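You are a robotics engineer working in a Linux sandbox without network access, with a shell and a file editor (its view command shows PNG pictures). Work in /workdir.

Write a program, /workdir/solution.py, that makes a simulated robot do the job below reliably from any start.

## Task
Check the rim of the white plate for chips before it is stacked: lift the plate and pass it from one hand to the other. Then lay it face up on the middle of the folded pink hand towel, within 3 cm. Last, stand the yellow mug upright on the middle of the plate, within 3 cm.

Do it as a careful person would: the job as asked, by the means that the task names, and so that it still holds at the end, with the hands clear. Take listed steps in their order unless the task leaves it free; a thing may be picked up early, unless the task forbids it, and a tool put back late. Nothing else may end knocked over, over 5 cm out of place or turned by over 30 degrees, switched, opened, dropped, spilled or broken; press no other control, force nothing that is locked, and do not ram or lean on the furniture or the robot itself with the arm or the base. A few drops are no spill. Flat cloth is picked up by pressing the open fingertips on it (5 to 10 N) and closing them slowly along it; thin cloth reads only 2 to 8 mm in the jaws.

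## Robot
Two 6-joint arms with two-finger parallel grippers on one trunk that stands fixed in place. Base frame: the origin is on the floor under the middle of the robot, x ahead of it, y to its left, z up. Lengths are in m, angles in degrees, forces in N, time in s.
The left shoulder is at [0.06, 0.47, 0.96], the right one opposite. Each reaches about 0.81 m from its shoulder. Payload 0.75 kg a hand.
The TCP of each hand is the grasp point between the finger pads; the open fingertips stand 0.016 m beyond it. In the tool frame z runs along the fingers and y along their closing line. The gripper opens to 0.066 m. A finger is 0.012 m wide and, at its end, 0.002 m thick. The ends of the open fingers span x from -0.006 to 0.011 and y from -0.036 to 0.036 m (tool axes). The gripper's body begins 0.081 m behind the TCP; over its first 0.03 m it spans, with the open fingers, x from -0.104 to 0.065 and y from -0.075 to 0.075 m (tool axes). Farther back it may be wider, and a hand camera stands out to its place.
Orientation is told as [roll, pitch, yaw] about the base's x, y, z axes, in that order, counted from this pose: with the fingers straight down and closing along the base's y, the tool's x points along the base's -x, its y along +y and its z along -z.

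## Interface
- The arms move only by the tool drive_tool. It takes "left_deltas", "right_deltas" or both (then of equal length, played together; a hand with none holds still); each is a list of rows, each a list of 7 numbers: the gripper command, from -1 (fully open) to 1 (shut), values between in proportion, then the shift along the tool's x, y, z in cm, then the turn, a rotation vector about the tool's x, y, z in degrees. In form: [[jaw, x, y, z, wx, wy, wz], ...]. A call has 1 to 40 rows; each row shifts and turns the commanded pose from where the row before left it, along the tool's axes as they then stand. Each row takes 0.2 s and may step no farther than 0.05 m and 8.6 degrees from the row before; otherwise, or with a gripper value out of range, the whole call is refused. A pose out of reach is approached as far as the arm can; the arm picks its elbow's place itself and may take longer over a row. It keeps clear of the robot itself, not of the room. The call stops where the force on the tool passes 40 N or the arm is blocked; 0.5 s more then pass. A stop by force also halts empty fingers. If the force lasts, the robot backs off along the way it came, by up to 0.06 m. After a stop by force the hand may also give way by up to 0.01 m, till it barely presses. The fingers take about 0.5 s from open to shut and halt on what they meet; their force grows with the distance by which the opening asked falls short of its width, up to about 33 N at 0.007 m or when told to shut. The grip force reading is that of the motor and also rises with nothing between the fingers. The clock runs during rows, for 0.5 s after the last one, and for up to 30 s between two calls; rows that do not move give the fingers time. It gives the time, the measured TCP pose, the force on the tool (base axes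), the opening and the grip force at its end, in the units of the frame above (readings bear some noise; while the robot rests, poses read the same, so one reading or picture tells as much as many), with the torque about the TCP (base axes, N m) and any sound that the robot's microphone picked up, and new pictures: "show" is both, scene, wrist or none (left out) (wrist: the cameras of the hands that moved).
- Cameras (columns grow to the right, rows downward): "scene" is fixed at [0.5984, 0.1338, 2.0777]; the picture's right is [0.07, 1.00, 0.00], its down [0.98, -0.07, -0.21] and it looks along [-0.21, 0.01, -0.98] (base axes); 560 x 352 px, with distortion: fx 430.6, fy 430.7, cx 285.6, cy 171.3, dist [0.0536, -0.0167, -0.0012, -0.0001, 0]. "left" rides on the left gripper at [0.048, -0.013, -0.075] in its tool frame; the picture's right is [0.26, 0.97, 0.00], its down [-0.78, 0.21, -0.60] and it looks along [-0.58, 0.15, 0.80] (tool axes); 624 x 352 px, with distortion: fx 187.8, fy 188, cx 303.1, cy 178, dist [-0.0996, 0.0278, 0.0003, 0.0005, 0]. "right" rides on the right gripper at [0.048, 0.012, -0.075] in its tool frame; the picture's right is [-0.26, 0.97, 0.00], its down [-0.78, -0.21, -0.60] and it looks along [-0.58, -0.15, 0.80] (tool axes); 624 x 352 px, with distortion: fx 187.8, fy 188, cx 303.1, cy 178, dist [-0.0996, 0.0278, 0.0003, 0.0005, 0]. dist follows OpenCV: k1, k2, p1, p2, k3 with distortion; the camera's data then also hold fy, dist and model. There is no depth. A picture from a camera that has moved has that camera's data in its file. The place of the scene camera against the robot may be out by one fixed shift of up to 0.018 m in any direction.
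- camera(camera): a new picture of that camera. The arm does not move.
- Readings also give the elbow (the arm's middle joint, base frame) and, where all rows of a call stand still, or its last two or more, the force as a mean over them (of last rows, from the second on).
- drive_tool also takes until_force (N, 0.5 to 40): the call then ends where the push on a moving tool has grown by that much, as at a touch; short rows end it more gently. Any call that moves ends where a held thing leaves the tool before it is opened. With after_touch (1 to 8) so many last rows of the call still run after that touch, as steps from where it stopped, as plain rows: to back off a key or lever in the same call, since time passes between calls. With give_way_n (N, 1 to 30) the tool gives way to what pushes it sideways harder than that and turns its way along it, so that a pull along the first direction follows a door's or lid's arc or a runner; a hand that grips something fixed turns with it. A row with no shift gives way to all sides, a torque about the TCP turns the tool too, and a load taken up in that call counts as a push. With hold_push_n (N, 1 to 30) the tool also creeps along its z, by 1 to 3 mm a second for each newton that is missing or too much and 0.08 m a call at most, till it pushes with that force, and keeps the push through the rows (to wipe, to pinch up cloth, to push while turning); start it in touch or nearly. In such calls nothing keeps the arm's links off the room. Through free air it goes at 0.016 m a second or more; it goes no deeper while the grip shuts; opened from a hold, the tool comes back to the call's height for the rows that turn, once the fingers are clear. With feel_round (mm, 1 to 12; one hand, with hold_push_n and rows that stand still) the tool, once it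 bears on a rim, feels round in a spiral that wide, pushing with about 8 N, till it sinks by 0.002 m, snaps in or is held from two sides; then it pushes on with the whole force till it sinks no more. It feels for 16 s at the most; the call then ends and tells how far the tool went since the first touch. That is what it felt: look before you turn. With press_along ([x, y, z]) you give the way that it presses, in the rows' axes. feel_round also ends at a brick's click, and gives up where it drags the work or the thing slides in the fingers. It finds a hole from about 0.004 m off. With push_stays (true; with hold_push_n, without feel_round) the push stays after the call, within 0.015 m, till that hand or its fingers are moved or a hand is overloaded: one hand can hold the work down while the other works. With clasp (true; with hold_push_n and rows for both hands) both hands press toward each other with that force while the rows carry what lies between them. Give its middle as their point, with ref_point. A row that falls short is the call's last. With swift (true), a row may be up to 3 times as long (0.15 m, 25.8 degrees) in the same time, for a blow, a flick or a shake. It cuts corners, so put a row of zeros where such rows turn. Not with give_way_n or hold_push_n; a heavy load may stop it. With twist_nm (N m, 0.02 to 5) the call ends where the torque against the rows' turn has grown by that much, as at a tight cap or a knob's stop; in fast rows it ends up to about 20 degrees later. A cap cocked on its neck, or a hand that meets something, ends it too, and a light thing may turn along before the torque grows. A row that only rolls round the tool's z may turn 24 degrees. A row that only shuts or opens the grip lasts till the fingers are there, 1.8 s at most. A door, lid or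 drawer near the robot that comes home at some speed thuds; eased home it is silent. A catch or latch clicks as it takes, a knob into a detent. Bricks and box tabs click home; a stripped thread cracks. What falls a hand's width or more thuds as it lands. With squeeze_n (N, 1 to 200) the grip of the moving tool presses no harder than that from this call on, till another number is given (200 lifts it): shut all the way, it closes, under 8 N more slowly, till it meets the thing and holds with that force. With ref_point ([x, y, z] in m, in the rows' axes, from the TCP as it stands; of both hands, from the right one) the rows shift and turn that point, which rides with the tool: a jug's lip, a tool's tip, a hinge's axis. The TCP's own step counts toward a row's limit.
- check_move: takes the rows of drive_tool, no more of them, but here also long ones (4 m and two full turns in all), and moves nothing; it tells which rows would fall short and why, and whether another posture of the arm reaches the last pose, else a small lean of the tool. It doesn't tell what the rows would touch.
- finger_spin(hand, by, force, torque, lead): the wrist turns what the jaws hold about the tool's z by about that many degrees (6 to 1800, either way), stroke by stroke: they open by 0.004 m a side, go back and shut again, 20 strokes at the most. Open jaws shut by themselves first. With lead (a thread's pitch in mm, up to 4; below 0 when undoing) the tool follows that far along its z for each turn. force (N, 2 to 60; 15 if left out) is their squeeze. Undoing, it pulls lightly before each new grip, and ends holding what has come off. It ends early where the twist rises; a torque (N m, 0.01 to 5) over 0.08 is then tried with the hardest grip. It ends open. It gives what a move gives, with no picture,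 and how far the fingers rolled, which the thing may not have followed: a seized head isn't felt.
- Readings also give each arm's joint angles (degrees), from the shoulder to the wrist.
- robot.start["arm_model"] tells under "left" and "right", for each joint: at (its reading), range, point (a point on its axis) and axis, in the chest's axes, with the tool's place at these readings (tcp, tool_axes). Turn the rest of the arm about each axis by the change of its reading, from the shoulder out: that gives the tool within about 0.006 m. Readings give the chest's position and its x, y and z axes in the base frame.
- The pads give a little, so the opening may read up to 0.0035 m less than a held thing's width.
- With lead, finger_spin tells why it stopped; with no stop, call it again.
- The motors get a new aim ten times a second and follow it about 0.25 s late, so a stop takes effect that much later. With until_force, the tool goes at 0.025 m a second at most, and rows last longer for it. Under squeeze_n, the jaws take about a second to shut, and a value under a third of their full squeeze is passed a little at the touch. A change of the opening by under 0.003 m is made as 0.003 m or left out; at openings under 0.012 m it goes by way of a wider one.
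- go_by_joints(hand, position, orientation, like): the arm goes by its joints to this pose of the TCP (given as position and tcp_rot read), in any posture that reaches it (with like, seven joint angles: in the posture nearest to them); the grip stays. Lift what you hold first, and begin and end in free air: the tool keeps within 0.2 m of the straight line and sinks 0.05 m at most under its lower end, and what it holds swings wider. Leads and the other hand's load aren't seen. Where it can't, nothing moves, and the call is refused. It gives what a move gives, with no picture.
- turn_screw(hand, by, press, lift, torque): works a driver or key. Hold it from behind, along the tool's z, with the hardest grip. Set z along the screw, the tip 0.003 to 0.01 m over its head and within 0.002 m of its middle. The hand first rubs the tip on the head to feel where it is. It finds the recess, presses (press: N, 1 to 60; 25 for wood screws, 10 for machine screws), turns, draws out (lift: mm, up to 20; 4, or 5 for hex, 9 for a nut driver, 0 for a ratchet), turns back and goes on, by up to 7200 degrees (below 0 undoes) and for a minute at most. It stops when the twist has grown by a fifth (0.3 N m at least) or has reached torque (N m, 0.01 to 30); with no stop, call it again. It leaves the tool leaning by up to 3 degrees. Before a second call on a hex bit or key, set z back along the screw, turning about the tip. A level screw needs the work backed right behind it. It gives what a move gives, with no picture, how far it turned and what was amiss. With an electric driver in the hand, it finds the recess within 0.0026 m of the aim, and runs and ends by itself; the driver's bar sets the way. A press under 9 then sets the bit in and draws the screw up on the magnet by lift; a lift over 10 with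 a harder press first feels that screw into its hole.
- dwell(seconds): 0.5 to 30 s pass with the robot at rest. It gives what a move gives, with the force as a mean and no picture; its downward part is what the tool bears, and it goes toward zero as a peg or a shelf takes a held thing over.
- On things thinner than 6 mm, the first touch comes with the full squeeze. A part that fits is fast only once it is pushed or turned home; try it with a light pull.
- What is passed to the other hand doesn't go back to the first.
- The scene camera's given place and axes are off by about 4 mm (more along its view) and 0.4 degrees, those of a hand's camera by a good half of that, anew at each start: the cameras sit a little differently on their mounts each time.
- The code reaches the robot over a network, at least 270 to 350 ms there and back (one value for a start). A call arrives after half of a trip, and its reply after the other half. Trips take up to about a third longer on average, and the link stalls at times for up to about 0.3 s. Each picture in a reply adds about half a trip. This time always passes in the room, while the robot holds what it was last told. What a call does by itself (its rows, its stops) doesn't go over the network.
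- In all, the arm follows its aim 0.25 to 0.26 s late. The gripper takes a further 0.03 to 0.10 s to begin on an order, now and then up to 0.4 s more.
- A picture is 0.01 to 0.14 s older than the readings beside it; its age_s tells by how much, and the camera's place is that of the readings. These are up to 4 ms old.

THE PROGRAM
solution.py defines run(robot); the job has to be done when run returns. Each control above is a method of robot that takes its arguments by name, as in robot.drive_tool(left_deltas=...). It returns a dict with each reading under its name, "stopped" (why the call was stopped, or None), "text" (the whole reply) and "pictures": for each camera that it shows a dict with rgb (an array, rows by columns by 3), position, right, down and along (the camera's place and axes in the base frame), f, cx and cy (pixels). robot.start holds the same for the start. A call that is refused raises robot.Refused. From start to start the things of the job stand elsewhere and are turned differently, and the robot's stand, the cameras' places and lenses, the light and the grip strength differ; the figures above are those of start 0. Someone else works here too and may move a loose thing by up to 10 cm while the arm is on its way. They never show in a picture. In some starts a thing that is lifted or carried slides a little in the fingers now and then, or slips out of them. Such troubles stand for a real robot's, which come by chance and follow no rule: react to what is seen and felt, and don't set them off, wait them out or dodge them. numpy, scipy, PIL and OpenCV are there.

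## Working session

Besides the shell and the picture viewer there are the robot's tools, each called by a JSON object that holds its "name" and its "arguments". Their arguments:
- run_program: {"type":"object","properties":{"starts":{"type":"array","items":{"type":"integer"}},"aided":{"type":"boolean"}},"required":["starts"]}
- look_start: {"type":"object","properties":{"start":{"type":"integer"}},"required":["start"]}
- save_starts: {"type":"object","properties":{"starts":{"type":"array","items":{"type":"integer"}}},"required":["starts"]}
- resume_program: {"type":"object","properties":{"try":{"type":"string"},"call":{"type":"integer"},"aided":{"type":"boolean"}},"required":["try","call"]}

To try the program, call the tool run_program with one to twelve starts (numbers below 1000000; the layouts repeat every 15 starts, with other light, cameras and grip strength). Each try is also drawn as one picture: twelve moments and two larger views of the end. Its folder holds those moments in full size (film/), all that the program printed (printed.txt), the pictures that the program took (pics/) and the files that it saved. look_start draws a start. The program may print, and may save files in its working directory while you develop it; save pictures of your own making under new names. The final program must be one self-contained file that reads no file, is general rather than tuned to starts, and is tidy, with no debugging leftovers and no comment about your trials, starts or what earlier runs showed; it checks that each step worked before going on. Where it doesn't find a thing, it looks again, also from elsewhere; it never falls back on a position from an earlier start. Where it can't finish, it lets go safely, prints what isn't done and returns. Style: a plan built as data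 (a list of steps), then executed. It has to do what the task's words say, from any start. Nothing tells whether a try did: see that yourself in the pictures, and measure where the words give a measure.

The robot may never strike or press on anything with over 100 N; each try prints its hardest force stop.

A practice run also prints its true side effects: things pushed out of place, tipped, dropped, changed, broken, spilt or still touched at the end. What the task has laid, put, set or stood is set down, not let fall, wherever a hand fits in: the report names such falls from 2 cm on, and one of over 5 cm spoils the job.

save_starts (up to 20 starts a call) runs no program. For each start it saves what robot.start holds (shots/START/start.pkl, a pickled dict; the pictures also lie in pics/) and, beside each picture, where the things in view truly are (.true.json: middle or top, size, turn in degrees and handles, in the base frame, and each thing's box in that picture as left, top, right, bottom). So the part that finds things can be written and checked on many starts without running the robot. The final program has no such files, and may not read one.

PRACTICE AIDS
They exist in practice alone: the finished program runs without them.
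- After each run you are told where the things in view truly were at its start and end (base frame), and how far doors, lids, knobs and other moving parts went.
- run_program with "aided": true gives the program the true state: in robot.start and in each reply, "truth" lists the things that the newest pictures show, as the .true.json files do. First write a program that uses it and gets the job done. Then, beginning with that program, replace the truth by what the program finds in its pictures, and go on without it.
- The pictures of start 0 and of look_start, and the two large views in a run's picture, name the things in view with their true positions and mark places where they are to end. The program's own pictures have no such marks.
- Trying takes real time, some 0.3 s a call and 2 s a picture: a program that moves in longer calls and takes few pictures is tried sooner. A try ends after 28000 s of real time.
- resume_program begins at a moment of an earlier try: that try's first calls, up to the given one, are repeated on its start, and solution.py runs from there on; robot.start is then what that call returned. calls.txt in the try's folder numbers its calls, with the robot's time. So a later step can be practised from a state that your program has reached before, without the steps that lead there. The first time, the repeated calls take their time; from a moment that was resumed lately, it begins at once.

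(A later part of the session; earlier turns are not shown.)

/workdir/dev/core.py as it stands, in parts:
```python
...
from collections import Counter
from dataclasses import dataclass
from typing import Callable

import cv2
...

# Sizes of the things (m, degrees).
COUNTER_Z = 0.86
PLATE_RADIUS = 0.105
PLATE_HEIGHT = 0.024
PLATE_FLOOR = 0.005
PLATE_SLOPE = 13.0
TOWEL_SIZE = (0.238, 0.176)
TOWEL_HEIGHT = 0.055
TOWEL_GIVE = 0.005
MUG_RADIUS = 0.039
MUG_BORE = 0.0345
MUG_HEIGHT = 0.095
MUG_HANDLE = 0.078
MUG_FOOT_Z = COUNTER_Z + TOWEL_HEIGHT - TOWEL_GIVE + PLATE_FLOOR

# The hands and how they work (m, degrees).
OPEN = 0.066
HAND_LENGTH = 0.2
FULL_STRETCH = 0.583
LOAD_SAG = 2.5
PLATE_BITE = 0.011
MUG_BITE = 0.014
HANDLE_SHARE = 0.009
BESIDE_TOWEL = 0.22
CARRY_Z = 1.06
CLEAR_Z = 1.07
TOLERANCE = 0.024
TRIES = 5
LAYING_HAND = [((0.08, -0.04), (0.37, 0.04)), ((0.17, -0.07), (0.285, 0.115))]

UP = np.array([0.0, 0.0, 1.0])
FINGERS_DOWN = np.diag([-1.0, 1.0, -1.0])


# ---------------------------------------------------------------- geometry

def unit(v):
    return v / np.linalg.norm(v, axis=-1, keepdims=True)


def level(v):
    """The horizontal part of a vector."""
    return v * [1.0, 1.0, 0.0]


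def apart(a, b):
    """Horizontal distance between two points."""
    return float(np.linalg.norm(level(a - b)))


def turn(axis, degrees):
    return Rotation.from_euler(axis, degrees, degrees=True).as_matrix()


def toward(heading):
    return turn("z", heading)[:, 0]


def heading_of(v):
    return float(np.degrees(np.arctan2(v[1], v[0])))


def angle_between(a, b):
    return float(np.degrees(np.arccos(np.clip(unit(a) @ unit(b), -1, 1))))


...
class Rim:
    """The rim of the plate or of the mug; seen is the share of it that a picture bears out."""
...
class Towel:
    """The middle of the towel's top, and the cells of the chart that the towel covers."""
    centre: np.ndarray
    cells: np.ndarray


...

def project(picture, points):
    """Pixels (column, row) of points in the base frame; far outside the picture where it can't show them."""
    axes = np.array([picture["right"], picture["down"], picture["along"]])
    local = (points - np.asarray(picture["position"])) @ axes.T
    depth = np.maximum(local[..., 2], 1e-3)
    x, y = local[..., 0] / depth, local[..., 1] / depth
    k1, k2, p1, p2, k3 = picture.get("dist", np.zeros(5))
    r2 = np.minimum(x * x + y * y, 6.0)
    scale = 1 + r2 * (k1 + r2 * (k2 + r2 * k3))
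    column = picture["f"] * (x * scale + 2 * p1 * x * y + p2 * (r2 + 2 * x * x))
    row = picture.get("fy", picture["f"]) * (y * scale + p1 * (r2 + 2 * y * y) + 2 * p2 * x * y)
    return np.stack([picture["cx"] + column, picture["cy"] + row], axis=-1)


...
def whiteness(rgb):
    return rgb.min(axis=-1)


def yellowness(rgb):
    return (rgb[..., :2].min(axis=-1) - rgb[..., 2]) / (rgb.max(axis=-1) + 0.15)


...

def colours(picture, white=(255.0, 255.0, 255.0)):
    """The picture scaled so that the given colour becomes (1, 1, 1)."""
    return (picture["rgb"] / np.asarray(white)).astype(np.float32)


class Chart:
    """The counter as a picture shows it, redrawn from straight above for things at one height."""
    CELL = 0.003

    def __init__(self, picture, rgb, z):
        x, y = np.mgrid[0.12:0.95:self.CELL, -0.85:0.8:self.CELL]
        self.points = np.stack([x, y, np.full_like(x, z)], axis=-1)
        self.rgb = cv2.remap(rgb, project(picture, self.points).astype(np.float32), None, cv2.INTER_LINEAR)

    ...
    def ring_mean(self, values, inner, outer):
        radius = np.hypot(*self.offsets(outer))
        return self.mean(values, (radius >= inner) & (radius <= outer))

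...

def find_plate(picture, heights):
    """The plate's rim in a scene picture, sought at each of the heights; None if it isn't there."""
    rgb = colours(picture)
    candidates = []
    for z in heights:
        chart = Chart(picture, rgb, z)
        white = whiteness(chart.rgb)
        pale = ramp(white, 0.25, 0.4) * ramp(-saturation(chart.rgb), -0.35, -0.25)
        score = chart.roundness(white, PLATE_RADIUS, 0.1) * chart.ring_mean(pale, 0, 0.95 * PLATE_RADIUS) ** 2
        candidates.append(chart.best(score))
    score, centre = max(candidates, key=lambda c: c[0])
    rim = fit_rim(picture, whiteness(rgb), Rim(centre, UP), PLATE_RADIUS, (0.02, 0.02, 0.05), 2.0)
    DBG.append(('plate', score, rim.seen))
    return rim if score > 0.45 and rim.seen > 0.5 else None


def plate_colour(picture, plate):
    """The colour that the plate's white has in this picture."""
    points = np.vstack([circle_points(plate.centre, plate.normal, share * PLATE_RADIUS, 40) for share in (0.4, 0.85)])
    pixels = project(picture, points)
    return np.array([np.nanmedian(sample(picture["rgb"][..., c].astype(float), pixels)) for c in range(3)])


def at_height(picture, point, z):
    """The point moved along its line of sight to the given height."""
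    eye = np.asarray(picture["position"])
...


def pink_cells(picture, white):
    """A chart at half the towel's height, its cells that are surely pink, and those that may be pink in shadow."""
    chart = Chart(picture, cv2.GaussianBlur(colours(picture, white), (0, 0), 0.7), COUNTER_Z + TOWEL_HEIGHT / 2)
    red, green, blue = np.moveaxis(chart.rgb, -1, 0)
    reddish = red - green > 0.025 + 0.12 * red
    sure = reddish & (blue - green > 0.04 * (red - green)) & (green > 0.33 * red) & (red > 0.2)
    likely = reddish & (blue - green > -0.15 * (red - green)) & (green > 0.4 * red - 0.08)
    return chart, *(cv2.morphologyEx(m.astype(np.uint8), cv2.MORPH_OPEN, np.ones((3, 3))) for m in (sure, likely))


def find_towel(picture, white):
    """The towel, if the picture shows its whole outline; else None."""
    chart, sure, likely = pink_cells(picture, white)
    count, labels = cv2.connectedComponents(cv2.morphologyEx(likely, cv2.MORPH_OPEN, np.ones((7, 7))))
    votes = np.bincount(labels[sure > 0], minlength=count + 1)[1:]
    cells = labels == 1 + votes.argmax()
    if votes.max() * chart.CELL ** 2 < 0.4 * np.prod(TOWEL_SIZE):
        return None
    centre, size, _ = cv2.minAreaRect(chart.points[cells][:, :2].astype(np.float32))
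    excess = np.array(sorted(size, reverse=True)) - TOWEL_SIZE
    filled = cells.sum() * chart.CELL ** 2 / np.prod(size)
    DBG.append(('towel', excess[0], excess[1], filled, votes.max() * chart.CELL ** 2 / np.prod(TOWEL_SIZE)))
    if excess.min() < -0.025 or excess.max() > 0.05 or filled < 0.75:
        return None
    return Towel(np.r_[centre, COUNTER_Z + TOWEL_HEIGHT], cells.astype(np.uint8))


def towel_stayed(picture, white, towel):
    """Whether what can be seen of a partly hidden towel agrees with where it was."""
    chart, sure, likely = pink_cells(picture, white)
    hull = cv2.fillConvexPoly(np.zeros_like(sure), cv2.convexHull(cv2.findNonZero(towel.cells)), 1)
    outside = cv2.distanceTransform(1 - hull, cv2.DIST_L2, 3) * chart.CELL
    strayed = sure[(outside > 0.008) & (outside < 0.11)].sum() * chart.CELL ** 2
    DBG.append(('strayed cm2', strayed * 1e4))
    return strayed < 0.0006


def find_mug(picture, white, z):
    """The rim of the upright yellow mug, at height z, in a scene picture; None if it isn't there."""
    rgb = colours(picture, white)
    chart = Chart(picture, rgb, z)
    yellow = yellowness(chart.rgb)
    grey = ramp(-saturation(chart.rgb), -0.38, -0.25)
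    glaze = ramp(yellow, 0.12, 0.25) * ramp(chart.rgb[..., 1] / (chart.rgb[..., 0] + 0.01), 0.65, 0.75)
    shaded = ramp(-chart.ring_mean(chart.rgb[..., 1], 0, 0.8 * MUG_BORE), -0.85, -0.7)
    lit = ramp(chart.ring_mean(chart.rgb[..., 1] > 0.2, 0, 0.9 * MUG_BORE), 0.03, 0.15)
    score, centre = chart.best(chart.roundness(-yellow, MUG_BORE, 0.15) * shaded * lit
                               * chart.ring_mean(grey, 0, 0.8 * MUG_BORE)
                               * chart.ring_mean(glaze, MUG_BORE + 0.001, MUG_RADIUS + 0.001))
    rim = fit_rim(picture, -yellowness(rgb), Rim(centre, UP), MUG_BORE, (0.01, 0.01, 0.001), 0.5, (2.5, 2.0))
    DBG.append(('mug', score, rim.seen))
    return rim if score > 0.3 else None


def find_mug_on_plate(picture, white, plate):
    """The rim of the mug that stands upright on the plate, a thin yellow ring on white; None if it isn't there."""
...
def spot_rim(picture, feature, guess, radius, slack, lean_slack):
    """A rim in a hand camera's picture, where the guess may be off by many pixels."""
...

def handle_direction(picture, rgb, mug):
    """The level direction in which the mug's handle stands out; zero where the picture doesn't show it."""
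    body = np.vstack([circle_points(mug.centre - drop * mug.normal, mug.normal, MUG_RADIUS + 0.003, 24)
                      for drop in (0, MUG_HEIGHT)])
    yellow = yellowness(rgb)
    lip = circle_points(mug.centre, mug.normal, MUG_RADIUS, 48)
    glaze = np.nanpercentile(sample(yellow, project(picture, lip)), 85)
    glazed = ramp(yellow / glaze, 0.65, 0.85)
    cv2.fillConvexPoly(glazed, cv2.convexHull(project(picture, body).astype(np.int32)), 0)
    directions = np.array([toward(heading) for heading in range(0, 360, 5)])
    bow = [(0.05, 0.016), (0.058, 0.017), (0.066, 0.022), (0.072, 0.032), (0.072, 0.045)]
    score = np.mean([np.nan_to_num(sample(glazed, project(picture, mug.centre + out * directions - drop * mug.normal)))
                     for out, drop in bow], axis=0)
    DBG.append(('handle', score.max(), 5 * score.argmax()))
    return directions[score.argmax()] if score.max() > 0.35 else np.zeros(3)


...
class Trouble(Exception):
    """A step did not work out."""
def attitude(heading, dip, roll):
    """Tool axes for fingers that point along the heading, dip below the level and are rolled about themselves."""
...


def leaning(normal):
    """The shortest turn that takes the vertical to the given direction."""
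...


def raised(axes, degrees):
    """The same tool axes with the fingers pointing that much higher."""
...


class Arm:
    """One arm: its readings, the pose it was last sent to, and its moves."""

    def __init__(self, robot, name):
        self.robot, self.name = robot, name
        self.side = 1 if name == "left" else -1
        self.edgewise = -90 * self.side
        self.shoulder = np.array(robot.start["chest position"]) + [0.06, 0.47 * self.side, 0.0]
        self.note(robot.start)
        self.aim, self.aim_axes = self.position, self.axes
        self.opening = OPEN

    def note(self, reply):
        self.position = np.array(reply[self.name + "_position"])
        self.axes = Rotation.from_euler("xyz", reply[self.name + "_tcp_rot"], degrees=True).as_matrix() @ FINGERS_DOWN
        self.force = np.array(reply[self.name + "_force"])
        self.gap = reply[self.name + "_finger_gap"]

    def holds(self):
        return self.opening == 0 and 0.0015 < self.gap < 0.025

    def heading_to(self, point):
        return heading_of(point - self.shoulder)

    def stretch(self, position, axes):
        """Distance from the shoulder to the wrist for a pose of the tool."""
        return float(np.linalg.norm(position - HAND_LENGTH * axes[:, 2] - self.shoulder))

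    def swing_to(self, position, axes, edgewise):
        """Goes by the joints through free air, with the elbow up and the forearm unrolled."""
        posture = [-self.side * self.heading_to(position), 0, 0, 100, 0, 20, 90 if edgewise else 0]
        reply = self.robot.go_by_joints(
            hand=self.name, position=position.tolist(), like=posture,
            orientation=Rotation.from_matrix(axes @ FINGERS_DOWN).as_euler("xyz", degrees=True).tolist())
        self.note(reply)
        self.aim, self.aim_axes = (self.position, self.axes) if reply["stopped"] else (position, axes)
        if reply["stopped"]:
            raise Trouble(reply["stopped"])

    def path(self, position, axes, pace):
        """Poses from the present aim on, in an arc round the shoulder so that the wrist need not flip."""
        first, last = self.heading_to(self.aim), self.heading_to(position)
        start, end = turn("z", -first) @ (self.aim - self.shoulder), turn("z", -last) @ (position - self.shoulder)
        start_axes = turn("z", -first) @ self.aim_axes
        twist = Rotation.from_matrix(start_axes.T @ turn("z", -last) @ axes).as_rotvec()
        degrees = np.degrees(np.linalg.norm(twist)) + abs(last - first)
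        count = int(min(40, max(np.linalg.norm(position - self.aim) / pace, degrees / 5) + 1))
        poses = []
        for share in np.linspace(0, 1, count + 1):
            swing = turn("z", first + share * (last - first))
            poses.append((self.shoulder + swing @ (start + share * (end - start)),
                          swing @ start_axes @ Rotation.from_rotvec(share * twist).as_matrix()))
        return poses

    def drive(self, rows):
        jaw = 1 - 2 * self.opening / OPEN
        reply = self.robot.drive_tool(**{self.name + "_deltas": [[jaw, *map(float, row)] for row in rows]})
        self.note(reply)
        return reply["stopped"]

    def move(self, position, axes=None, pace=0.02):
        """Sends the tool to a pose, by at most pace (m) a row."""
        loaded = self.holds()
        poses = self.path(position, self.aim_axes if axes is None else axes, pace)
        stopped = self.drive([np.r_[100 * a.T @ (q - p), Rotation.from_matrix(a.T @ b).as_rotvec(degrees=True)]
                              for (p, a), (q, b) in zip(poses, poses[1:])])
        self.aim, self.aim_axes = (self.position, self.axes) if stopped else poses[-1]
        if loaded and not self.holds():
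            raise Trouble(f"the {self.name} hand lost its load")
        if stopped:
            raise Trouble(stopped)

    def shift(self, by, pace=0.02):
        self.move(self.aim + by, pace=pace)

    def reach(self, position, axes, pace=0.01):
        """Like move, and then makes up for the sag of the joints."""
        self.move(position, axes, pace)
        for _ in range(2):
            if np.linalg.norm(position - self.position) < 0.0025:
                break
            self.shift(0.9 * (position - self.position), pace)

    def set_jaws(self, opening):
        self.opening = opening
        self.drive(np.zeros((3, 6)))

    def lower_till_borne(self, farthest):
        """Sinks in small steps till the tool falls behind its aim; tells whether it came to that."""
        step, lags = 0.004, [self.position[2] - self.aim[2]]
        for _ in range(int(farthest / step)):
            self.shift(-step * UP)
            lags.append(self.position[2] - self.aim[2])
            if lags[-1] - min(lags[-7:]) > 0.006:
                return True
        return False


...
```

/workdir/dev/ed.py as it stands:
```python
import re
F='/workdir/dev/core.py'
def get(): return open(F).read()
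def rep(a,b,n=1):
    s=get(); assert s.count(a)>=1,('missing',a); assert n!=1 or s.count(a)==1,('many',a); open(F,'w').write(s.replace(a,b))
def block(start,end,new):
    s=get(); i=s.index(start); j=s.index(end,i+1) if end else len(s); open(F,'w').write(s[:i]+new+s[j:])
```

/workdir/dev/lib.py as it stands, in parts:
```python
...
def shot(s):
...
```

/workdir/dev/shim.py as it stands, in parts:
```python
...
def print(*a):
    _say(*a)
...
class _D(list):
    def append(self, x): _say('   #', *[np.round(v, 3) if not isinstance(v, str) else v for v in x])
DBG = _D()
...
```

```bash
cd /workdir/dev; cp core.py core_v3.py; cat > /tmp/e5.py <<'EOF'
import sys; sys.path.insert(0,'/workdir/dev')
from ed import *
block("# Sizes of the things","UP = np.array",'''# Sizes of the things (m, degrees).
COUNTER_Z = 0.86
PLATE_RADIUS = 0.105
PLATE_FOOT_RADIUS = 0.06
PLATE_HEIGHT = 0.024
PLATE_DEPTH = 0.019
PLATE_SLOPE = 13.0
TOWEL_SIZE = (0.238, 0.176)
TOWEL_HEIGHT = 0.055
TOWEL_GIVE = 0.005
MUG_RADIUS = 0.039
MUG_BORE = 0.0345
MUG_HEIGHT = 0.095
MUG_HANDLE = 0.078
LAID_RIM_Z = COUNTER_Z + TOWEL_HEIGHT - TOWEL_GIVE + PLATE_HEIGHT
MUG_FOOT_Z = LAID_RIM_Z - PLATE_DEPTH

# The hands and how they work (m, degrees).
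OPEN = 0.066
HAND_LENGTH = 0.2
FULL_STRETCH = 0.583
LOAD_SAG = 2.5
PLATE_BITE = 0.008
MUG_BITE = 0.014
PINCH_DIPS = (63, 78)
HANDLE_SHARE = 0.008
BESIDE_TOWEL = 0.22
CARRY_Z = 1.06
CLEAR_Z = 1.07
TOLERANCE = 0.025
TRIES = 5

# Points on the outside of the gripper's body and of its nearly shut fingers (tool axes).
HAND_POINTS = np.array([*product(np.linspace(-0.104, 0.065, 5), (-0.075, 0.075), (-0.081, -0.13, -0.18)),
                        *product((-0.025, 0.03), (-0.04, 0.04), (-0.06,)),
                        *product((-0.015, 0.02), (-0.025, 0.025), (-0.03,)),
                        *product((-0.006, 0.011), (-0.012, 0.012), (0.016,))])

''')
rep("from typing import Callable\n","from itertools import product\nfrom typing import Callable\n")
rep('''    """The middle of the towel's top, and the cells of the chart that the towel covers."""
    centre: np.ndarray
    cells: np.ndarray
''','''    """The middle of the towel's top, the heading of its long side, and the cells of the chart that it covers."""
    centre: np.ndarray
    heading: float
    cells: np.ndarray
''')
rep("centre, size, _ = cv2.minAreaRect","centre, size, heading = cv2.minAreaRect")
rep("COUNTER_Z + TOWEL_HEIGHT], cells.astype","COUNTER_Z + TOWEL_HEIGHT], heading + 90 * (size[1] > size[0]), cells.astype")
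rep("excess.min() < -0.025 or excess.max() > 0.05 or filled < 0.75","excess.min() < -0.022 or excess.max() > 0.025 or filled < 0.8")
rep("chart.ring_mean(pale, 0, 0.95 * PLATE_RADIUS) ** 2","chart.ring_mean(pale, 0.5 * PLATE_RADIUS, 0.95 * PLATE_RADIUS) ** 2")
block("class Arm:",None,'''class Arm:
    """One arm: its readings, the pose it was last sent to, and its moves."""

    def __init__(self, robot, name):
        self.robot, self.name = robot, name
        self.side = 1 if name == "left" else -1
        self.edgewise = -90 * self.side
        self.shoulder = np.array(robot.start["chest position"]) + [0.06, 0.47 * self.side, 0.0]
        self.note(robot.start)
        self.aim, self.aim_axes = self.position, self.axes
        self.opening = OPEN

    def note(self, reply):
        """Takes the readings from a reply; after a stop the aim is where the tool has got to."""
        self.position = np.array(reply[self.name + "_position"])
        self.axes = Rotation.from_euler("xyz", reply[self.name + "_tcp_rot"], degrees=True).as_matrix() @ FINGERS_DOWN
        self.gap = reply[self.name + "_finger_gap"]
        if reply.get("stopped"):
            self.aim, self.aim_axes = self.position, self.axes
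        return reply.get("stopped")

    def holds(self):
        return self.opening == 0 and 0.0015 < self.gap < 0.025

    def heading_to(self, point):
        return heading_of(point - self.shoulder)

    def reaches(self, position, axes):
        return np.linalg.norm(position - HAND_LENGTH * axes[:, 2] - self.shoulder) < FULL_STRETCH

    def flattened(self, position, axes):
        """The pose with the fingers pointing as much higher as the arm needs to reach it."""
        for lean in range(50):
            if self.reaches(position, raised(axes, lean)):
                return position, raised(axes, lean)
        raise Trouble(f"the place is out of the {self.name} hand's reach")

    def swing_to(self, position, axes):
        """Goes by the joints through free air, with the elbow up and the forearm unrolled."""
        wrist_roll = 90 if abs(axes[2, 1]) > 0.5 else 0
        try:
            reply = self.robot.go_by_joints(
                hand=self.name, position=position.tolist(),
                orientation=Rotation.from_matrix(axes @ FINGERS_DOWN).as_euler("xyz", degrees=True).tolist(),
                like=[-self.side * self.heading_to(position), 0, 0, 100, 0, 20, wrist_roll])
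        except self.robot.Refused:
            self.move(position, axes)
            return
        self.aim, self.aim_axes = position, axes
        if stopped := self.note(reply):
            raise Trouble(stopped)

    def path(self, position, axes, pace):
        """Poses from the present aim on, in an arc round the shoulder so that the wrist need not flip."""
        first, last = self.heading_to(self.aim), self.heading_to(position)
        start, end = turn("z", -first) @ (self.aim - self.shoulder), turn("z", -last) @ (position - self.shoulder)
        start_axes = turn("z", -first) @ self.aim_axes
        twist = Rotation.from_matrix(start_axes.T @ turn("z", -last) @ axes).as_rotvec()
        degrees = np.degrees(np.linalg.norm(twist)) + abs(last - first)
        count = int(min(40, max(np.linalg.norm(position - self.aim) / pace, degrees / 5) + 1))
        poses = []
        for share in np.linspace(0, 1, count + 1):
            swing = turn("z", first + share * (last - first))
            poses.append((self.shoulder + swing @ (start + share * (end - start)),
                          swing @ start_axes @ Rotation.from_rotvec(share * twist).as_matrix()))
        return poses

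    def drive(self, rows):
        jaw = 1 - 2 * self.opening / OPEN
        return self.note(self.robot.drive_tool(**{self.name + "_deltas": [[jaw, *map(float, row)] for row in rows]}))

    def move(self, position, axes=None, pace=0.02):
        """Sends the tool to a pose, by at most pace (m) a row."""
        loaded = self.holds()
        poses = self.path(position, self.aim_axes if axes is None else axes, pace)
        rows = [np.r_[100 * a.T @ (q - p), Rotation.from_matrix(a.T @ b).as_rotvec(degrees=True)]
                for (p, a), (q, b) in zip(poses, poses[1:])]
        stopped = self.drive(rows)
        if not stopped:
            self.aim, self.aim_axes = poses[-1]
        if loaded and not self.holds():
            raise Trouble(f"the {self.name} hand lost its load")
        if stopped:
            raise Trouble(stopped)

    def shift(self, by, pace=0.02):
        self.move(self.aim + by, pace=pace)

    def rise_to(self, z):
        if self.aim[2] < z:
            self.shift((z - self.aim[2]) * UP, 0.015)

    def reach(self, position, axes):
        """Like move, and then makes up for the sag and friction of the joints."""
        self.move(position + 0.004 * UP, axes, 0.01)
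        for _ in range(3):
            miss = position - self.position
            if np.linalg.norm(miss * [1, 1, 0.6]) < 0.0025:
                break
            self.shift(miss * [0.9, 0.9, 1.1], 0.01)

    def set_jaws(self, opening):
        self.opening = opening
        if self.drive(np.zeros((3, 6))):
            self.drive(np.zeros((3, 6)))

    def lower_till_borne(self, farthest):
        """Sinks in small steps till the tool falls behind its aim; tells whether it came to that."""
        step, lags = 0.004, [self.position[2] - self.aim[2]]
        for _ in range(int(farthest / step)):
            self.shift(-step * UP)
            lags.append(self.position[2] - self.aim[2])
            if lags[-1] - min(lags[-7:]) > 0.006:
                return True
        return False

    def park(self, inward=0.0):
        """Takes the empty hand up and out of the way, fingers down."""
        self.rise_to(CLEAR_Z)
        heading = -self.side * inward
        self.swing_to(self.shoulder + 0.27 * toward(heading) + 0.19 * UP, attitude(heading, 85, 0))


# ---------------------------------------------------------------- grips

def plate_grip(arm, plate, heading, steeper=0.0):
    """The tool's pose with one finger over and one under the plate's sloping rim."""
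    lean = leaning(plate.normal)
    inward = attitude(heading, PLATE_SLOPE, 0)[:, 2]
    offset = PLATE_BITE * inward - PLATE_RADIUS * toward(heading) + 0.012 * np.tan(np.radians(steeper)) * UP
    return plate.centre + lean @ offset, lean @ attitude(heading, PLATE_SLOPE + steeper, arm.edgewise)


def carry_plate(arm, place, heading, z):
    """Brings the held plate over the place, level, with its rim at height z."""
    position, axes = plate_grip(arm, Rim(level(place) + z * UP, UP), heading)
    arm.move(position, raised(axes, LOAD_SAG), 0.015)


def release_plate(arm):
    arm.set_jaws(0.016)
    arm.shift(0.005 * UP - 0.04 * arm.aim_axes[:, 2], 0.005)
    arm.shift(0.03 * UP - 0.008 * arm.aim_axes[:, 2], 0.01)
    arm.rise_to(CLEAR_Z)


def mug_grip(arm, mug, side, dip):
    """The tool's pose astride the mug's wall, on its left (side 1) or right (-1) as seen from the shoulder."""
    wall = (MUG_RADIUS + MUG_BORE) / 2
    heading = arm.heading_to(mug.centre) + side * np.degrees(np.arcsin(wall / apart(mug.centre, arm.shoulder)))
    lean = leaning(mug.normal)
    offset = wall * toward(heading + 90 * side) - MUG_BITE * UP
    return arm.flattened(mug.centre + lean @ offset, lean @ attitude(heading, dip, 0))


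@dataclass
class MugHold:
    """How the mug was taken: where its foot stood, where that is from the tool, and the tool's axes at heading 0."""
    origin: np.ndarray
    foot_in_tool: np.ndarray
    upright: np.ndarray

    def pose(self, arm, foot):
        """The tool's pose that has the mug's foot at the given place, as upright as the arm's reach lets it."""
        position = foot
        for lean in range(30):
            for _ in range(3):
                axes = raised(turn("z", arm.heading_to(position)) @ self.upright, lean)
                position = foot - axes @ self.foot_in_tool + MUG_BORE * np.sin(np.radians(lean)) * UP
            if arm.reaches(position, axes):
                DBG.append(('lean', lean))
                return position, axes
        raise Trouble(f"the {arm.name} hand can't stand the mug that far out")


def release_mug(arm):
    arm.set_jaws(0.06)
    arm.move(*arm.flattened(arm.aim + 0.075 * UP, arm.aim_axes), 0.01)
    arm.move(*arm.flattened(arm.aim + 0.06 * UP - 0.06 * unit(level(arm.aim_axes[:, 2])), arm.aim_axes), 0.015)
    arm.park()


# ---------------------------------------------------------------- the job

class Job:
    """The steps of the job and what has been seen so far."""

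    def __init__(self, robot):
        self.robot = robot
        self.left, self.right = Arm(robot, "left"), Arm(robot, "right")
        self.white = {}
        self.plate = self.towel = self.mug = None
        self.handle = np.zeros(3)
        self.perch = None
        self.scene_to_hand = np.zeros(3)
        self.mug_hold = None
        self.passed = self.plate_laid = self.mug_stood = False

    # Looking

    def picture(self, camera):
        """A new picture, with the colour that white has in it."""
        picture = self.robot.camera(camera=camera)["pictures"][camera]
        return {**picture, "camera": camera, "white": self.white.get(camera, np.full(3, 215.0))}

    def learn_white(self, picture, plate):
        picture["white"] = self.white.setdefault(picture["camera"], plate_colour(picture, plate))

    def views(self):
        """The scene as it is, then with the free hands at other places, and last these hands' own views."""
        yield "scene"
        free = [arm for arm in (self.left, self.right) if not arm.holds()]
        for cameras, places in ((["scene"], (0, 45)), ([arm.name for arm in free], (45, 20, 0))):
            for inward in places:
                for arm in free:
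                    arm.park(inward)
                yield from cameras

    def seek(self, name, finder):
        for camera in self.views():
            if found := finder(self.picture(camera)):
                return found
        raise Trouble(f"the {name} is not to be seen")

    def see_plate(self, picture):
        plate = find_plate(picture)
        if plate:
            self.plate = plate
            self.learn_white(picture, plate)
        return plate

    def see_towel(self, picture):
        towel = find_towel(picture)
        self.towel = towel or self.towel
        return towel

    def see_mug(self, picture):
        mug = self.plate_laid and find_mug_on_plate(picture, self.plate) or find_mug(picture)
        if mug:
            self.mug, self.handle = mug, handle_direction(picture, mug)
        return mug

    def survey(self):
        picture = self.picture("scene")
        for name, finder in (("plate", self.see_plate), ("towel", self.see_towel), ("mug", self.see_mug)):
            if not finder(picture):
                self.seek(name, finder)
                picture = self.picture("scene")
        self.perch = self.plate.centre

    def spot_plate(self, arm, guess, slack, lean_slack, least_seen):
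        """The plate's rim as the hand's own camera has it."""
        picture = self.picture(arm.name)
        plate = spot_rim(picture, whiteness(raw_colours(picture)), guess, PLATE_RADIUS, slack, lean_slack)
        DBG.append(('spot', (plate.centre - guess.centre) * 1e3, np.degrees(plate.normal[:2]), plate.seen))
        if plate.seen < least_seen or angle_between(plate.normal, UP) > 35:
            raise Trouble(f"the {arm.name} hand's camera doesn't show the plate's rim")
        self.learn_white(picture, plate)
        return plate

    def spot_mug(self, guess, slack, lean_slack):
        """The mug's rim and the direction of its handle, as the right hand's camera has them."""
        picture = self.picture("right")
        mug = spot_rim(picture, -yellowness(colours(picture)), guess, MUG_BORE, slack, lean_slack)
        DBG.append(('spotmug', mug.centre, np.degrees(mug.normal[:2]), mug.seen))
        if mug.seen < 0.45 or angle_between(mug.normal, UP) > 30:
            raise Trouble("the right hand's camera doesn't show the mug's rim")
        return mug, handle_direction(picture, mug)

    # Room for the hand

    def clearance(self, points):
        """How far each point is from the counter, the towel, the mug and what the plate first lay on."""
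        def from_block(sideways, top):
            return np.maximum(sideways, points[:, 2] - top)

        on_towel = np.abs((points - self.towel.centre) @ turn("z", self.towel.heading))[:, :2]
        gaps = [points[:, 2] - COUNTER_Z,
                from_block((on_towel - np.array(TOWEL_SIZE) / 2).max(axis=1), self.towel.centre[2]) + 2 * TOWEL_GIVE]
        for centre, radius in ((self.mug.centre, MUG_RADIUS), (self.perch, MUG_HANDLE),
                               (self.mug.centre + (MUG_HANDLE - 0.015) * self.handle, 0.015)):
            sideways = np.linalg.norm(level(points - centre), axis=1) - radius
            gaps.append(from_block(sideways - 0.015, COUNTER_Z + MUG_HEIGHT))
        return np.min(gaps, axis=0)

    def approach(self, arm, plate, steepenings):
        """The heading and added dip nearest to the arm's own at which a hand at the plate's rim has room."""
        def cost(choice):
            position, axes = plate_grip(arm, plate, *choice)
            points = np.vstack([position + (HAND_POINTS - [0, 0, back]) @ axes.T for back in (0, 0.05)])
            crowding = np.maximum(0.012 - self.clearance(points), 0).sum()
            return crowding + 1e-4 * abs(choice[0] - straight) + 3e-4 * choice[1]

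        straight = arm.heading_to(plate.centre)
        best = min(product(straight + np.arange(-48, 49, 3), steepenings), key=cost)
        DBG.append(('approach', best[0] - straight, best[1], cost(best)))
        return best

    # The plate

    def face_plate(self, arm, z=None):
        """Brings the hand before the plate, following it if it is moved meanwhile, and sights its rim from there."""
        def located():
            centre = self.seek("plate", self.see_plate).centre
            return centre if z is None else level(centre) + z * UP

        centre = located()
        for _ in range(3):
            heading = arm.heading_to(centre)
            arm.swing_to(level(centre) - 0.16 * toward(heading) + max(centre[2] + 0.085, CARRY_Z) * UP,
                         attitude(heading, PLATE_SLOPE, arm.edgewise))
            before, centre = centre, located()
            if apart(before, centre) < 0.02:
                break
        if arm.opening != OPEN:
            arm.set_jaws(OPEN)
        return self.spot_plate(arm, Rim(centre, UP), 0.018, 7.0, 0.45)

    def grip_plate(self, arm, plate, heading, steeper=0.0):
        position, axes = plate_grip(arm, plate, heading, steeper)
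        arm.move(position - 0.05 * raised(axes, steeper)[:, 2] + 0.004 * UP, axes)
        plate = self.spot_plate(arm, plate, 0.01, 1.5, 0.35)
        for _ in range(2):
            arm.reach(*plate_grip(arm, plate, heading, steeper))
            plate = self.spot_plate(arm, plate, 0.005, 1.0, 0.28)
            miss = arm.axes.T @ (plate_grip(arm, plate, heading, steeper)[0] - arm.position)
            DBG.append(('miss', miss * 1e3))
            if all(np.abs(miss) < (0.007, 0.007, 0.0035)):
                break
        arm.set_jaws(0)
        if not arm.holds():
            raise Trouble(f"the {arm.name} hand missed the plate's rim")

    def lift_plate(self):
        """Takes up the plate from where it lies: with the left hand before the pass, with the right one after it."""
        arm = self.right if self.passed else self.left
        plate = self.face_plate(arm)
        rim_z = (plate.centre[2] + self.plate.centre[2]) / 2
        heading, steeper = arm.heading_to(plate.centre), 0.0
        if rim_z < LAID_RIM_Z + 0.02 and (self.passed or apart(self.plate.centre, self.perch) > 0.03):
            lying = Rim(level(self.plate.centre) + max(rim_z, COUNTER_Z + PLATE_HEIGHT) * UP, plate.normal)
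            heading, steeper = self.approach(arm, lying, range(0, 31, 3))
            position, axes = plate_grip(arm, plate, heading, steeper)
            arm.opening = 0.024
            arm.move(level(position) - 0.05 * toward(heading) + CARRY_Z * UP, axes)
        self.grip_plate(arm, plate, heading, steeper)
        arm.move(arm.aim + 0.07 * UP, raised(arm.aim_axes, steeper + LOAD_SAG), 0.008)
        arm.rise_to(CARRY_Z)

    def pass_plate(self):
        giver, taker = self.left, self.right
        heading = taker.heading_to(self.towel.centre)
        radius = np.clip(apart(self.towel.centre, taker.shoulder), 0.6, 0.68)
        meeting = level(taker.shoulder) + radius * toward(heading) + CARRY_Z * UP
        taker.swing_to(meeting - 0.17 * toward(heading) + 0.09 * UP, attitude(heading, PLATE_SLOPE, taker.edgewise))
        carry_plate(giver, meeting, giver.heading_to(meeting), CARRY_Z)
        plate = self.face_plate(taker, giver.position[2])
        self.grip_plate(taker, plate, taker.heading_to(plate.centre))
        giver.set_jaws(OPEN)
        self.passed = True
        giver.shift(-0.07 * giver.aim_axes[:, 2], 0.015)
        giver.park()
        taker.set_jaws(0)
        if not taker.holds():
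            raise Trouble("the right hand lost the plate")

    def plate_offset(self, z):
        """From the middle of the plate, whose rim is at height z, to that of the towel; None if the towel was moved."""
        picture = self.picture("scene")
        if not self.see_plate(picture):
            raise Trouble("the plate is not to be seen over the towel")
        self.plate.centre = at_height(picture, self.plate.centre, z)
        DBG.append(('offset', level(self.towel.centre - self.plate.centre) * 1e3))
        return level(self.towel.centre - self.plate.centre) if towel_stayed(picture, self.towel) else None

    def uncover_towel(self):
        """Takes the plate aside to see the whole towel."""
        arm = self.right
        arm.rise_to(CLEAR_Z + 0.02)
        heading = max(arm.heading_to(self.towel.centre) - 45, 0)
        carry_plate(arm, arm.shoulder + 0.5 * toward(heading), heading, CLEAR_Z + 0.02)
        self.seek("towel", self.see_towel)

    def lay_plate(self):
        arm = self.right
        self.see_mug(self.picture("scene"))
        heading, _ = self.approach(arm, Rim(level(self.towel.centre) + LAID_RIM_Z * UP, UP), [0])
        carry_plate(arm, self.towel.centre, heading, max(CARRY_Z, arm.aim[2]))
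        for height in (0.06, 0.03):
            offset = self.plate_offset(arm.position[2] - 0.005)
            if offset is None:
                self.uncover_towel()
                raise Trouble("the towel has been moved")
            arm.move(level(arm.aim) + offset + 0.003 * toward(heading) + (LAID_RIM_Z + height) * UP, pace=0.01)
        if not arm.lower_till_borne(0.07):
            raise Trouble("the plate did not come to rest on the towel")
        release_plate(arm)
        offset = self.plate_offset(LAID_RIM_Z)
        if offset is None or np.linalg.norm(offset) > TOLERANCE:
            raise Trouble("the plate lies off the towel's middle")
        self.plate_laid = True

    # The mug

    def pinch_dip(self):
        """The steepest dip of the fingers with which the hand can also stand the mug on the plate."""
        arm, (flattest, steepest) = self.right, PINCH_DIPS
        over = level(self.plate.centre) + (MUG_FOOT_Z + MUG_HEIGHT + 0.03) * UP
        return max((dip for dip in range(flattest, steepest + 1) if arm.reaches(over, attitude(arm.heading_to(over), dip, 0))),
                   default=flattest)

    def lift_mug(self):
        arm, dip = self.right, self.pinch_dip()
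        self.seek("upright mug", self.see_mug)
        for _ in range(3):
            centre = self.mug.centre
            position, axes = mug_grip(arm, Rim(centre + self.scene_to_hand, UP), 1, dip)
            position = position - 0.015 * unit(level(axes[:, 2]))
            arm.swing_to(*arm.flattened(position + 0.12 * UP, axes))
            arm.opening = 0.04
            arm.move(*arm.flattened(position + 0.07 * UP, axes))
            self.see_mug(self.picture("scene"))
            if apart(centre, self.mug.centre) < 0.015:
                break
        mug, handle = self.spot_mug(Rim(self.mug.centre + self.scene_to_hand, UP), 0.015, 5.0)
        self.scene_to_hand = level(mug.centre - self.mug.centre)
        side = -1 if handle @ axes[:, 1] > 0.3 else 1
        position, axes = mug_grip(arm, mug, side, dip)
        arm.move(*arm.flattened(position + 0.048 * mug.normal, axes), 0.01)
        mug, _ = self.spot_mug(mug, 0.004, 2.0)
        position, axes = mug_grip(arm, mug, side, dip)
        arm.reach(position, axes)
        arm.set_jaws(0)
        if not arm.holds():
            raise Trouble("the right hand missed the mug's wall")
        foot = mug.centre - MUG_HEIGHT * mug.normal + HANDLE_SHARE * handle
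        self.mug_hold = MugHold(foot, axes.T @ (foot - position), turn("z", -arm.heading_to(position)) @ axes)
        arm.move(*self.mug_hold.pose(arm, foot + 0.055 * UP), 0.01)

    def stand_mug(self):
        arm, hold = self.right, self.mug_hold
        middle = level(self.plate.centre + self.scene_to_hand) + MUG_FOOT_Z * UP
        foot = arm.aim + arm.aim_axes @ hold.foot_in_tool
        if apart(foot, middle) > BESIDE_TOWEL:
            foot = level(middle) + BESIDE_TOWEL * unit(level(foot - middle)) + foot[2] * UP
            arm.move(*hold.pose(arm, foot))
        arm.move(*hold.pose(arm, level(foot) + (MUG_FOOT_Z + 0.07) * UP), 0.015)
        plate = Rim(middle + PLATE_DEPTH * UP, UP)
        for back, aside, slack, lean_slack, least_seen in ((0.08, 0.15, 0.015, 3.0, 0.35), (0.04, 0.0, 0.006, 1.0, 0.2)):
            arm.move(*hold.pose(arm, middle + turn("z", arm.heading_to(middle)) @ [-back, -aside, 0.07]), 0.015)
            plate = self.spot_plate(arm, plate, slack, lean_slack, least_seen)
            middle = level(plate.centre - PLATE_DEPTH * plate.normal) + MUG_FOOT_Z * UP
        arm.move(*hold.pose(arm, middle + 0.06 * UP), 0.01)
        position, axes = hold.pose(arm, middle + 0.03 * UP)
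        arm.move(position, axes, 0.008)
        arm.shift(level(position - arm.position) - 0.008 * UP, 0.005)
        if not arm.lower_till_borne(0.06):
            raise Trouble("the mug did not come to rest on the plate")
        release_mug(arm)
        self.inspect()

    def inspect(self):
        """Measures the result with the hands clear."""
        self.plate_offset(LAID_RIM_Z)
        mug = self.seek("upright mug", self.see_mug)
        miss = max(apart(mug.centre + share * self.handle, self.plate.centre) for share in (0, 2 * HANDLE_SHARE))
        print(f"The plate lies {100 * apart(self.plate.centre, self.towel.centre):.1f} cm from the towel's middle, "
              f"the mug stands {100 * miss:.1f} cm from the plate's middle.")
        if miss > TOLERANCE:
            raise Trouble("the mug stands off the plate's middle")
        self.mug_stood = True

    # After trouble

    def draw_back(self):
        """Lifts what is still held, and takes each empty hand clear of the things."""
        for arm in (self.left, self.right):
            with suppress(Trouble, self.robot.Refused):
                arm.set_jaws(arm.opening)
                if arm.holds():
                    arm.move(*arm.flattened(level(arm.aim) + max(arm.aim[2], CARRY_Z) * UP, arm.aim_axes), 0.01)
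                elif arm.aim[2] < CLEAR_Z + 0.05:
                    arm.set_jaws(arm.opening or 0.02)
                    arm.shift(-0.05 * arm.aim_axes[:, 2], 0.01)
                    arm.park()

    def let_go(self):
        """Sets down what a hand still holds: the mug where it was taken, the plate on the towel."""
        for arm in (arm for arm in (self.left, self.right) if arm.holds()):
            with suppress(Trouble, self.robot.Refused):
                if self.plate_laid:
                    arm.move(*self.mug_hold.pose(arm, level(self.mug_hold.origin) + (MUG_FOOT_Z + 0.07) * UP))
                else:
                    carry_plate(arm, self.towel.centre, arm.heading_to(self.towel.centre), CARRY_Z)
                arm.shift(-0.035 * UP, 0.01)
                if arm.lower_till_borne(0.2):
                    (release_mug if self.plate_laid else release_plate)(arm)


@dataclass(frozen=True)
class Step:
    name: str
    act: Callable[[Job], None]
    done: Callable[[Job], bool]


PLAN = [
    Step("find the plate, the towel and the mug", Job.survey, lambda job: job.perch is not None),
    Step("lift the plate", Job.lift_plate, lambda job: job.plate_laid or job.left.holds() or job.right.holds()),
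    Step("pass the plate to the other hand", Job.pass_plate, lambda job: job.passed),
    Step("lay the plate on the towel", Job.lay_plate, lambda job: job.plate_laid),
    Step("lift the mug", Job.lift_mug, lambda job: job.mug_stood or job.right.holds()),
    Step("stand the mug on the plate", Job.stand_mug, lambda job: job.mug_stood),
]


def run(robot):
    """Carries out the first step of the plan that isn't done, till all are."""
    job, tries = Job(robot), Counter()
    while step := next((step for step in PLAN if not step.done(job)), None):
        tries[step] += 1
        if tries[step] > TRIES:
            job.let_go()
            print("Not done:", "; ".join(rest.name for rest in PLAN[PLAN.index(step):] if not rest.done(job)))
            return
        DBG.append(("STEP", step.name))
        try:
            step.act(job)
        except (Trouble, robot.Refused) as trouble:
            print(f"{step.name}: {trouble}")
            job.draw_back()
    print("Done.")
''')
rep("from dataclasses import dataclass\n","from contextlib import suppress\nfrom dataclasses import dataclass\n")
block("def colours(picture","class Chart",'''def raw_colours(picture):
    return (picture["rgb"] / 255.0).astype(np.float32)


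def colours(picture):
    """The picture without its colour cast: white is (1, 1, 1)."""
    return (picture["rgb"] / picture["white"]).astype(np.float32)


''')
rep('''def find_plate(picture, heights):
    """The plate's rim in a scene picture, sought at each of the heights; None if it isn't there."""
    rgb = colours(picture)
    candidates = []
    for z in heights:''','''def find_plate(picture):
    """The rim of the plate, on the counter or above it; None if the picture doesn't show it."""
    rgb = raw_colours(picture)
    candidates = []
    for z in np.arange(COUNTER_Z + PLATE_HEIGHT, CLEAR_Z + 0.02, 0.04):''')
s=get()
s=s.replace("colours(picture, white)","colours(picture)").replace("(picture, white, z)","(picture)").replace("(picture, white, ","(picture, ").replace("(picture, white)","(picture)")
s=s.replace('''    """The rim of the upright yellow mug, at height z, in a scene picture; None if it isn't there."""
    rgb = colours(picture)
    chart = Chart(picture, rgb, z)''','''    """The rim of the yellow mug that stands upright on the counter; None if the picture doesn't show it."""
    rgb = colours(picture)
    chart = Chart(picture, rgb, COUNTER_Z + MUG_HEIGHT)''')
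s=s.replace("def handle_direction(picture, rgb, mug)","def handle_direction(picture, mug)").replace("    yellow = yellowness(rgb)\n    lip","    yellow = yellowness(colours(picture))\n    lip")
open(F,'w').write(s)
EOF
python /tmp/e5.py
cat > scen.py <<'EOF'


# ---- practice scenarios: the jaws open by themselves at some moment
_plain = run
def run(robot):
    key = round([t for t in robot.start['truth'] if t['name'] == 'folded hand towel'][0]['centre'][0] * 1000)
    who, nth_grip, nth_move = SCEN[key]
    state = dict(grips=0, moves=0, was=False)
    move = Arm.move
    def patched(self, *a, **k):
        if self.name == who:
            if self.holds() and not state['was']: state['grips'] += 1; state['moves'] = 0
            state['was'] = self.holds()
        move(self, *a, **k)
        if self.name == who and self.holds():
            state['moves'] += 1
            if (state['grips'], state['moves']) == (nth_grip, nth_move):
                print('SCENARIO drop', who, self.position)
                self.set_jaws(0.014); self.set_jaws(0); state['was'] = False
                raise Trouble('dropped')
    Arm.move = patched
    seek = Job.seek
    def once(self, *a):
        try: return seek(self, *a)
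        except Trouble as t: print('GIVE UP', t); raise StopIteration
    Job.seek = once
    try: _plain(robot)
    except StopIteration: pass
EOF
(cat core.py; echo "SCEN={476:('left',1,3),480:('right',1,1),456:('right',1,2),455:('left',1,2),396:('right',2,1),478:('right',2,3),390:('right',2,5),483:('left',1,3)}"; cat scen.py shim.py) > ../solution.py; python -c "
import sys; sys.path.insert(0,'..'); import solution as S
from lib import *
d,T=shot(0); c=d['pictures']['scene']; p=S.find_plate(c); c['white']=S.plate_colour(c,p); print(S.find_towel(c).heading,T['yaw'],S.find_mug(c))"
```

```text
6.340235233306885 -174.0 Rim(centre=array([ 0.452, -0.292,  0.955]), normal=array([-0.002, -0.005,  1.   ]), seen=0.5416666666666666)
```

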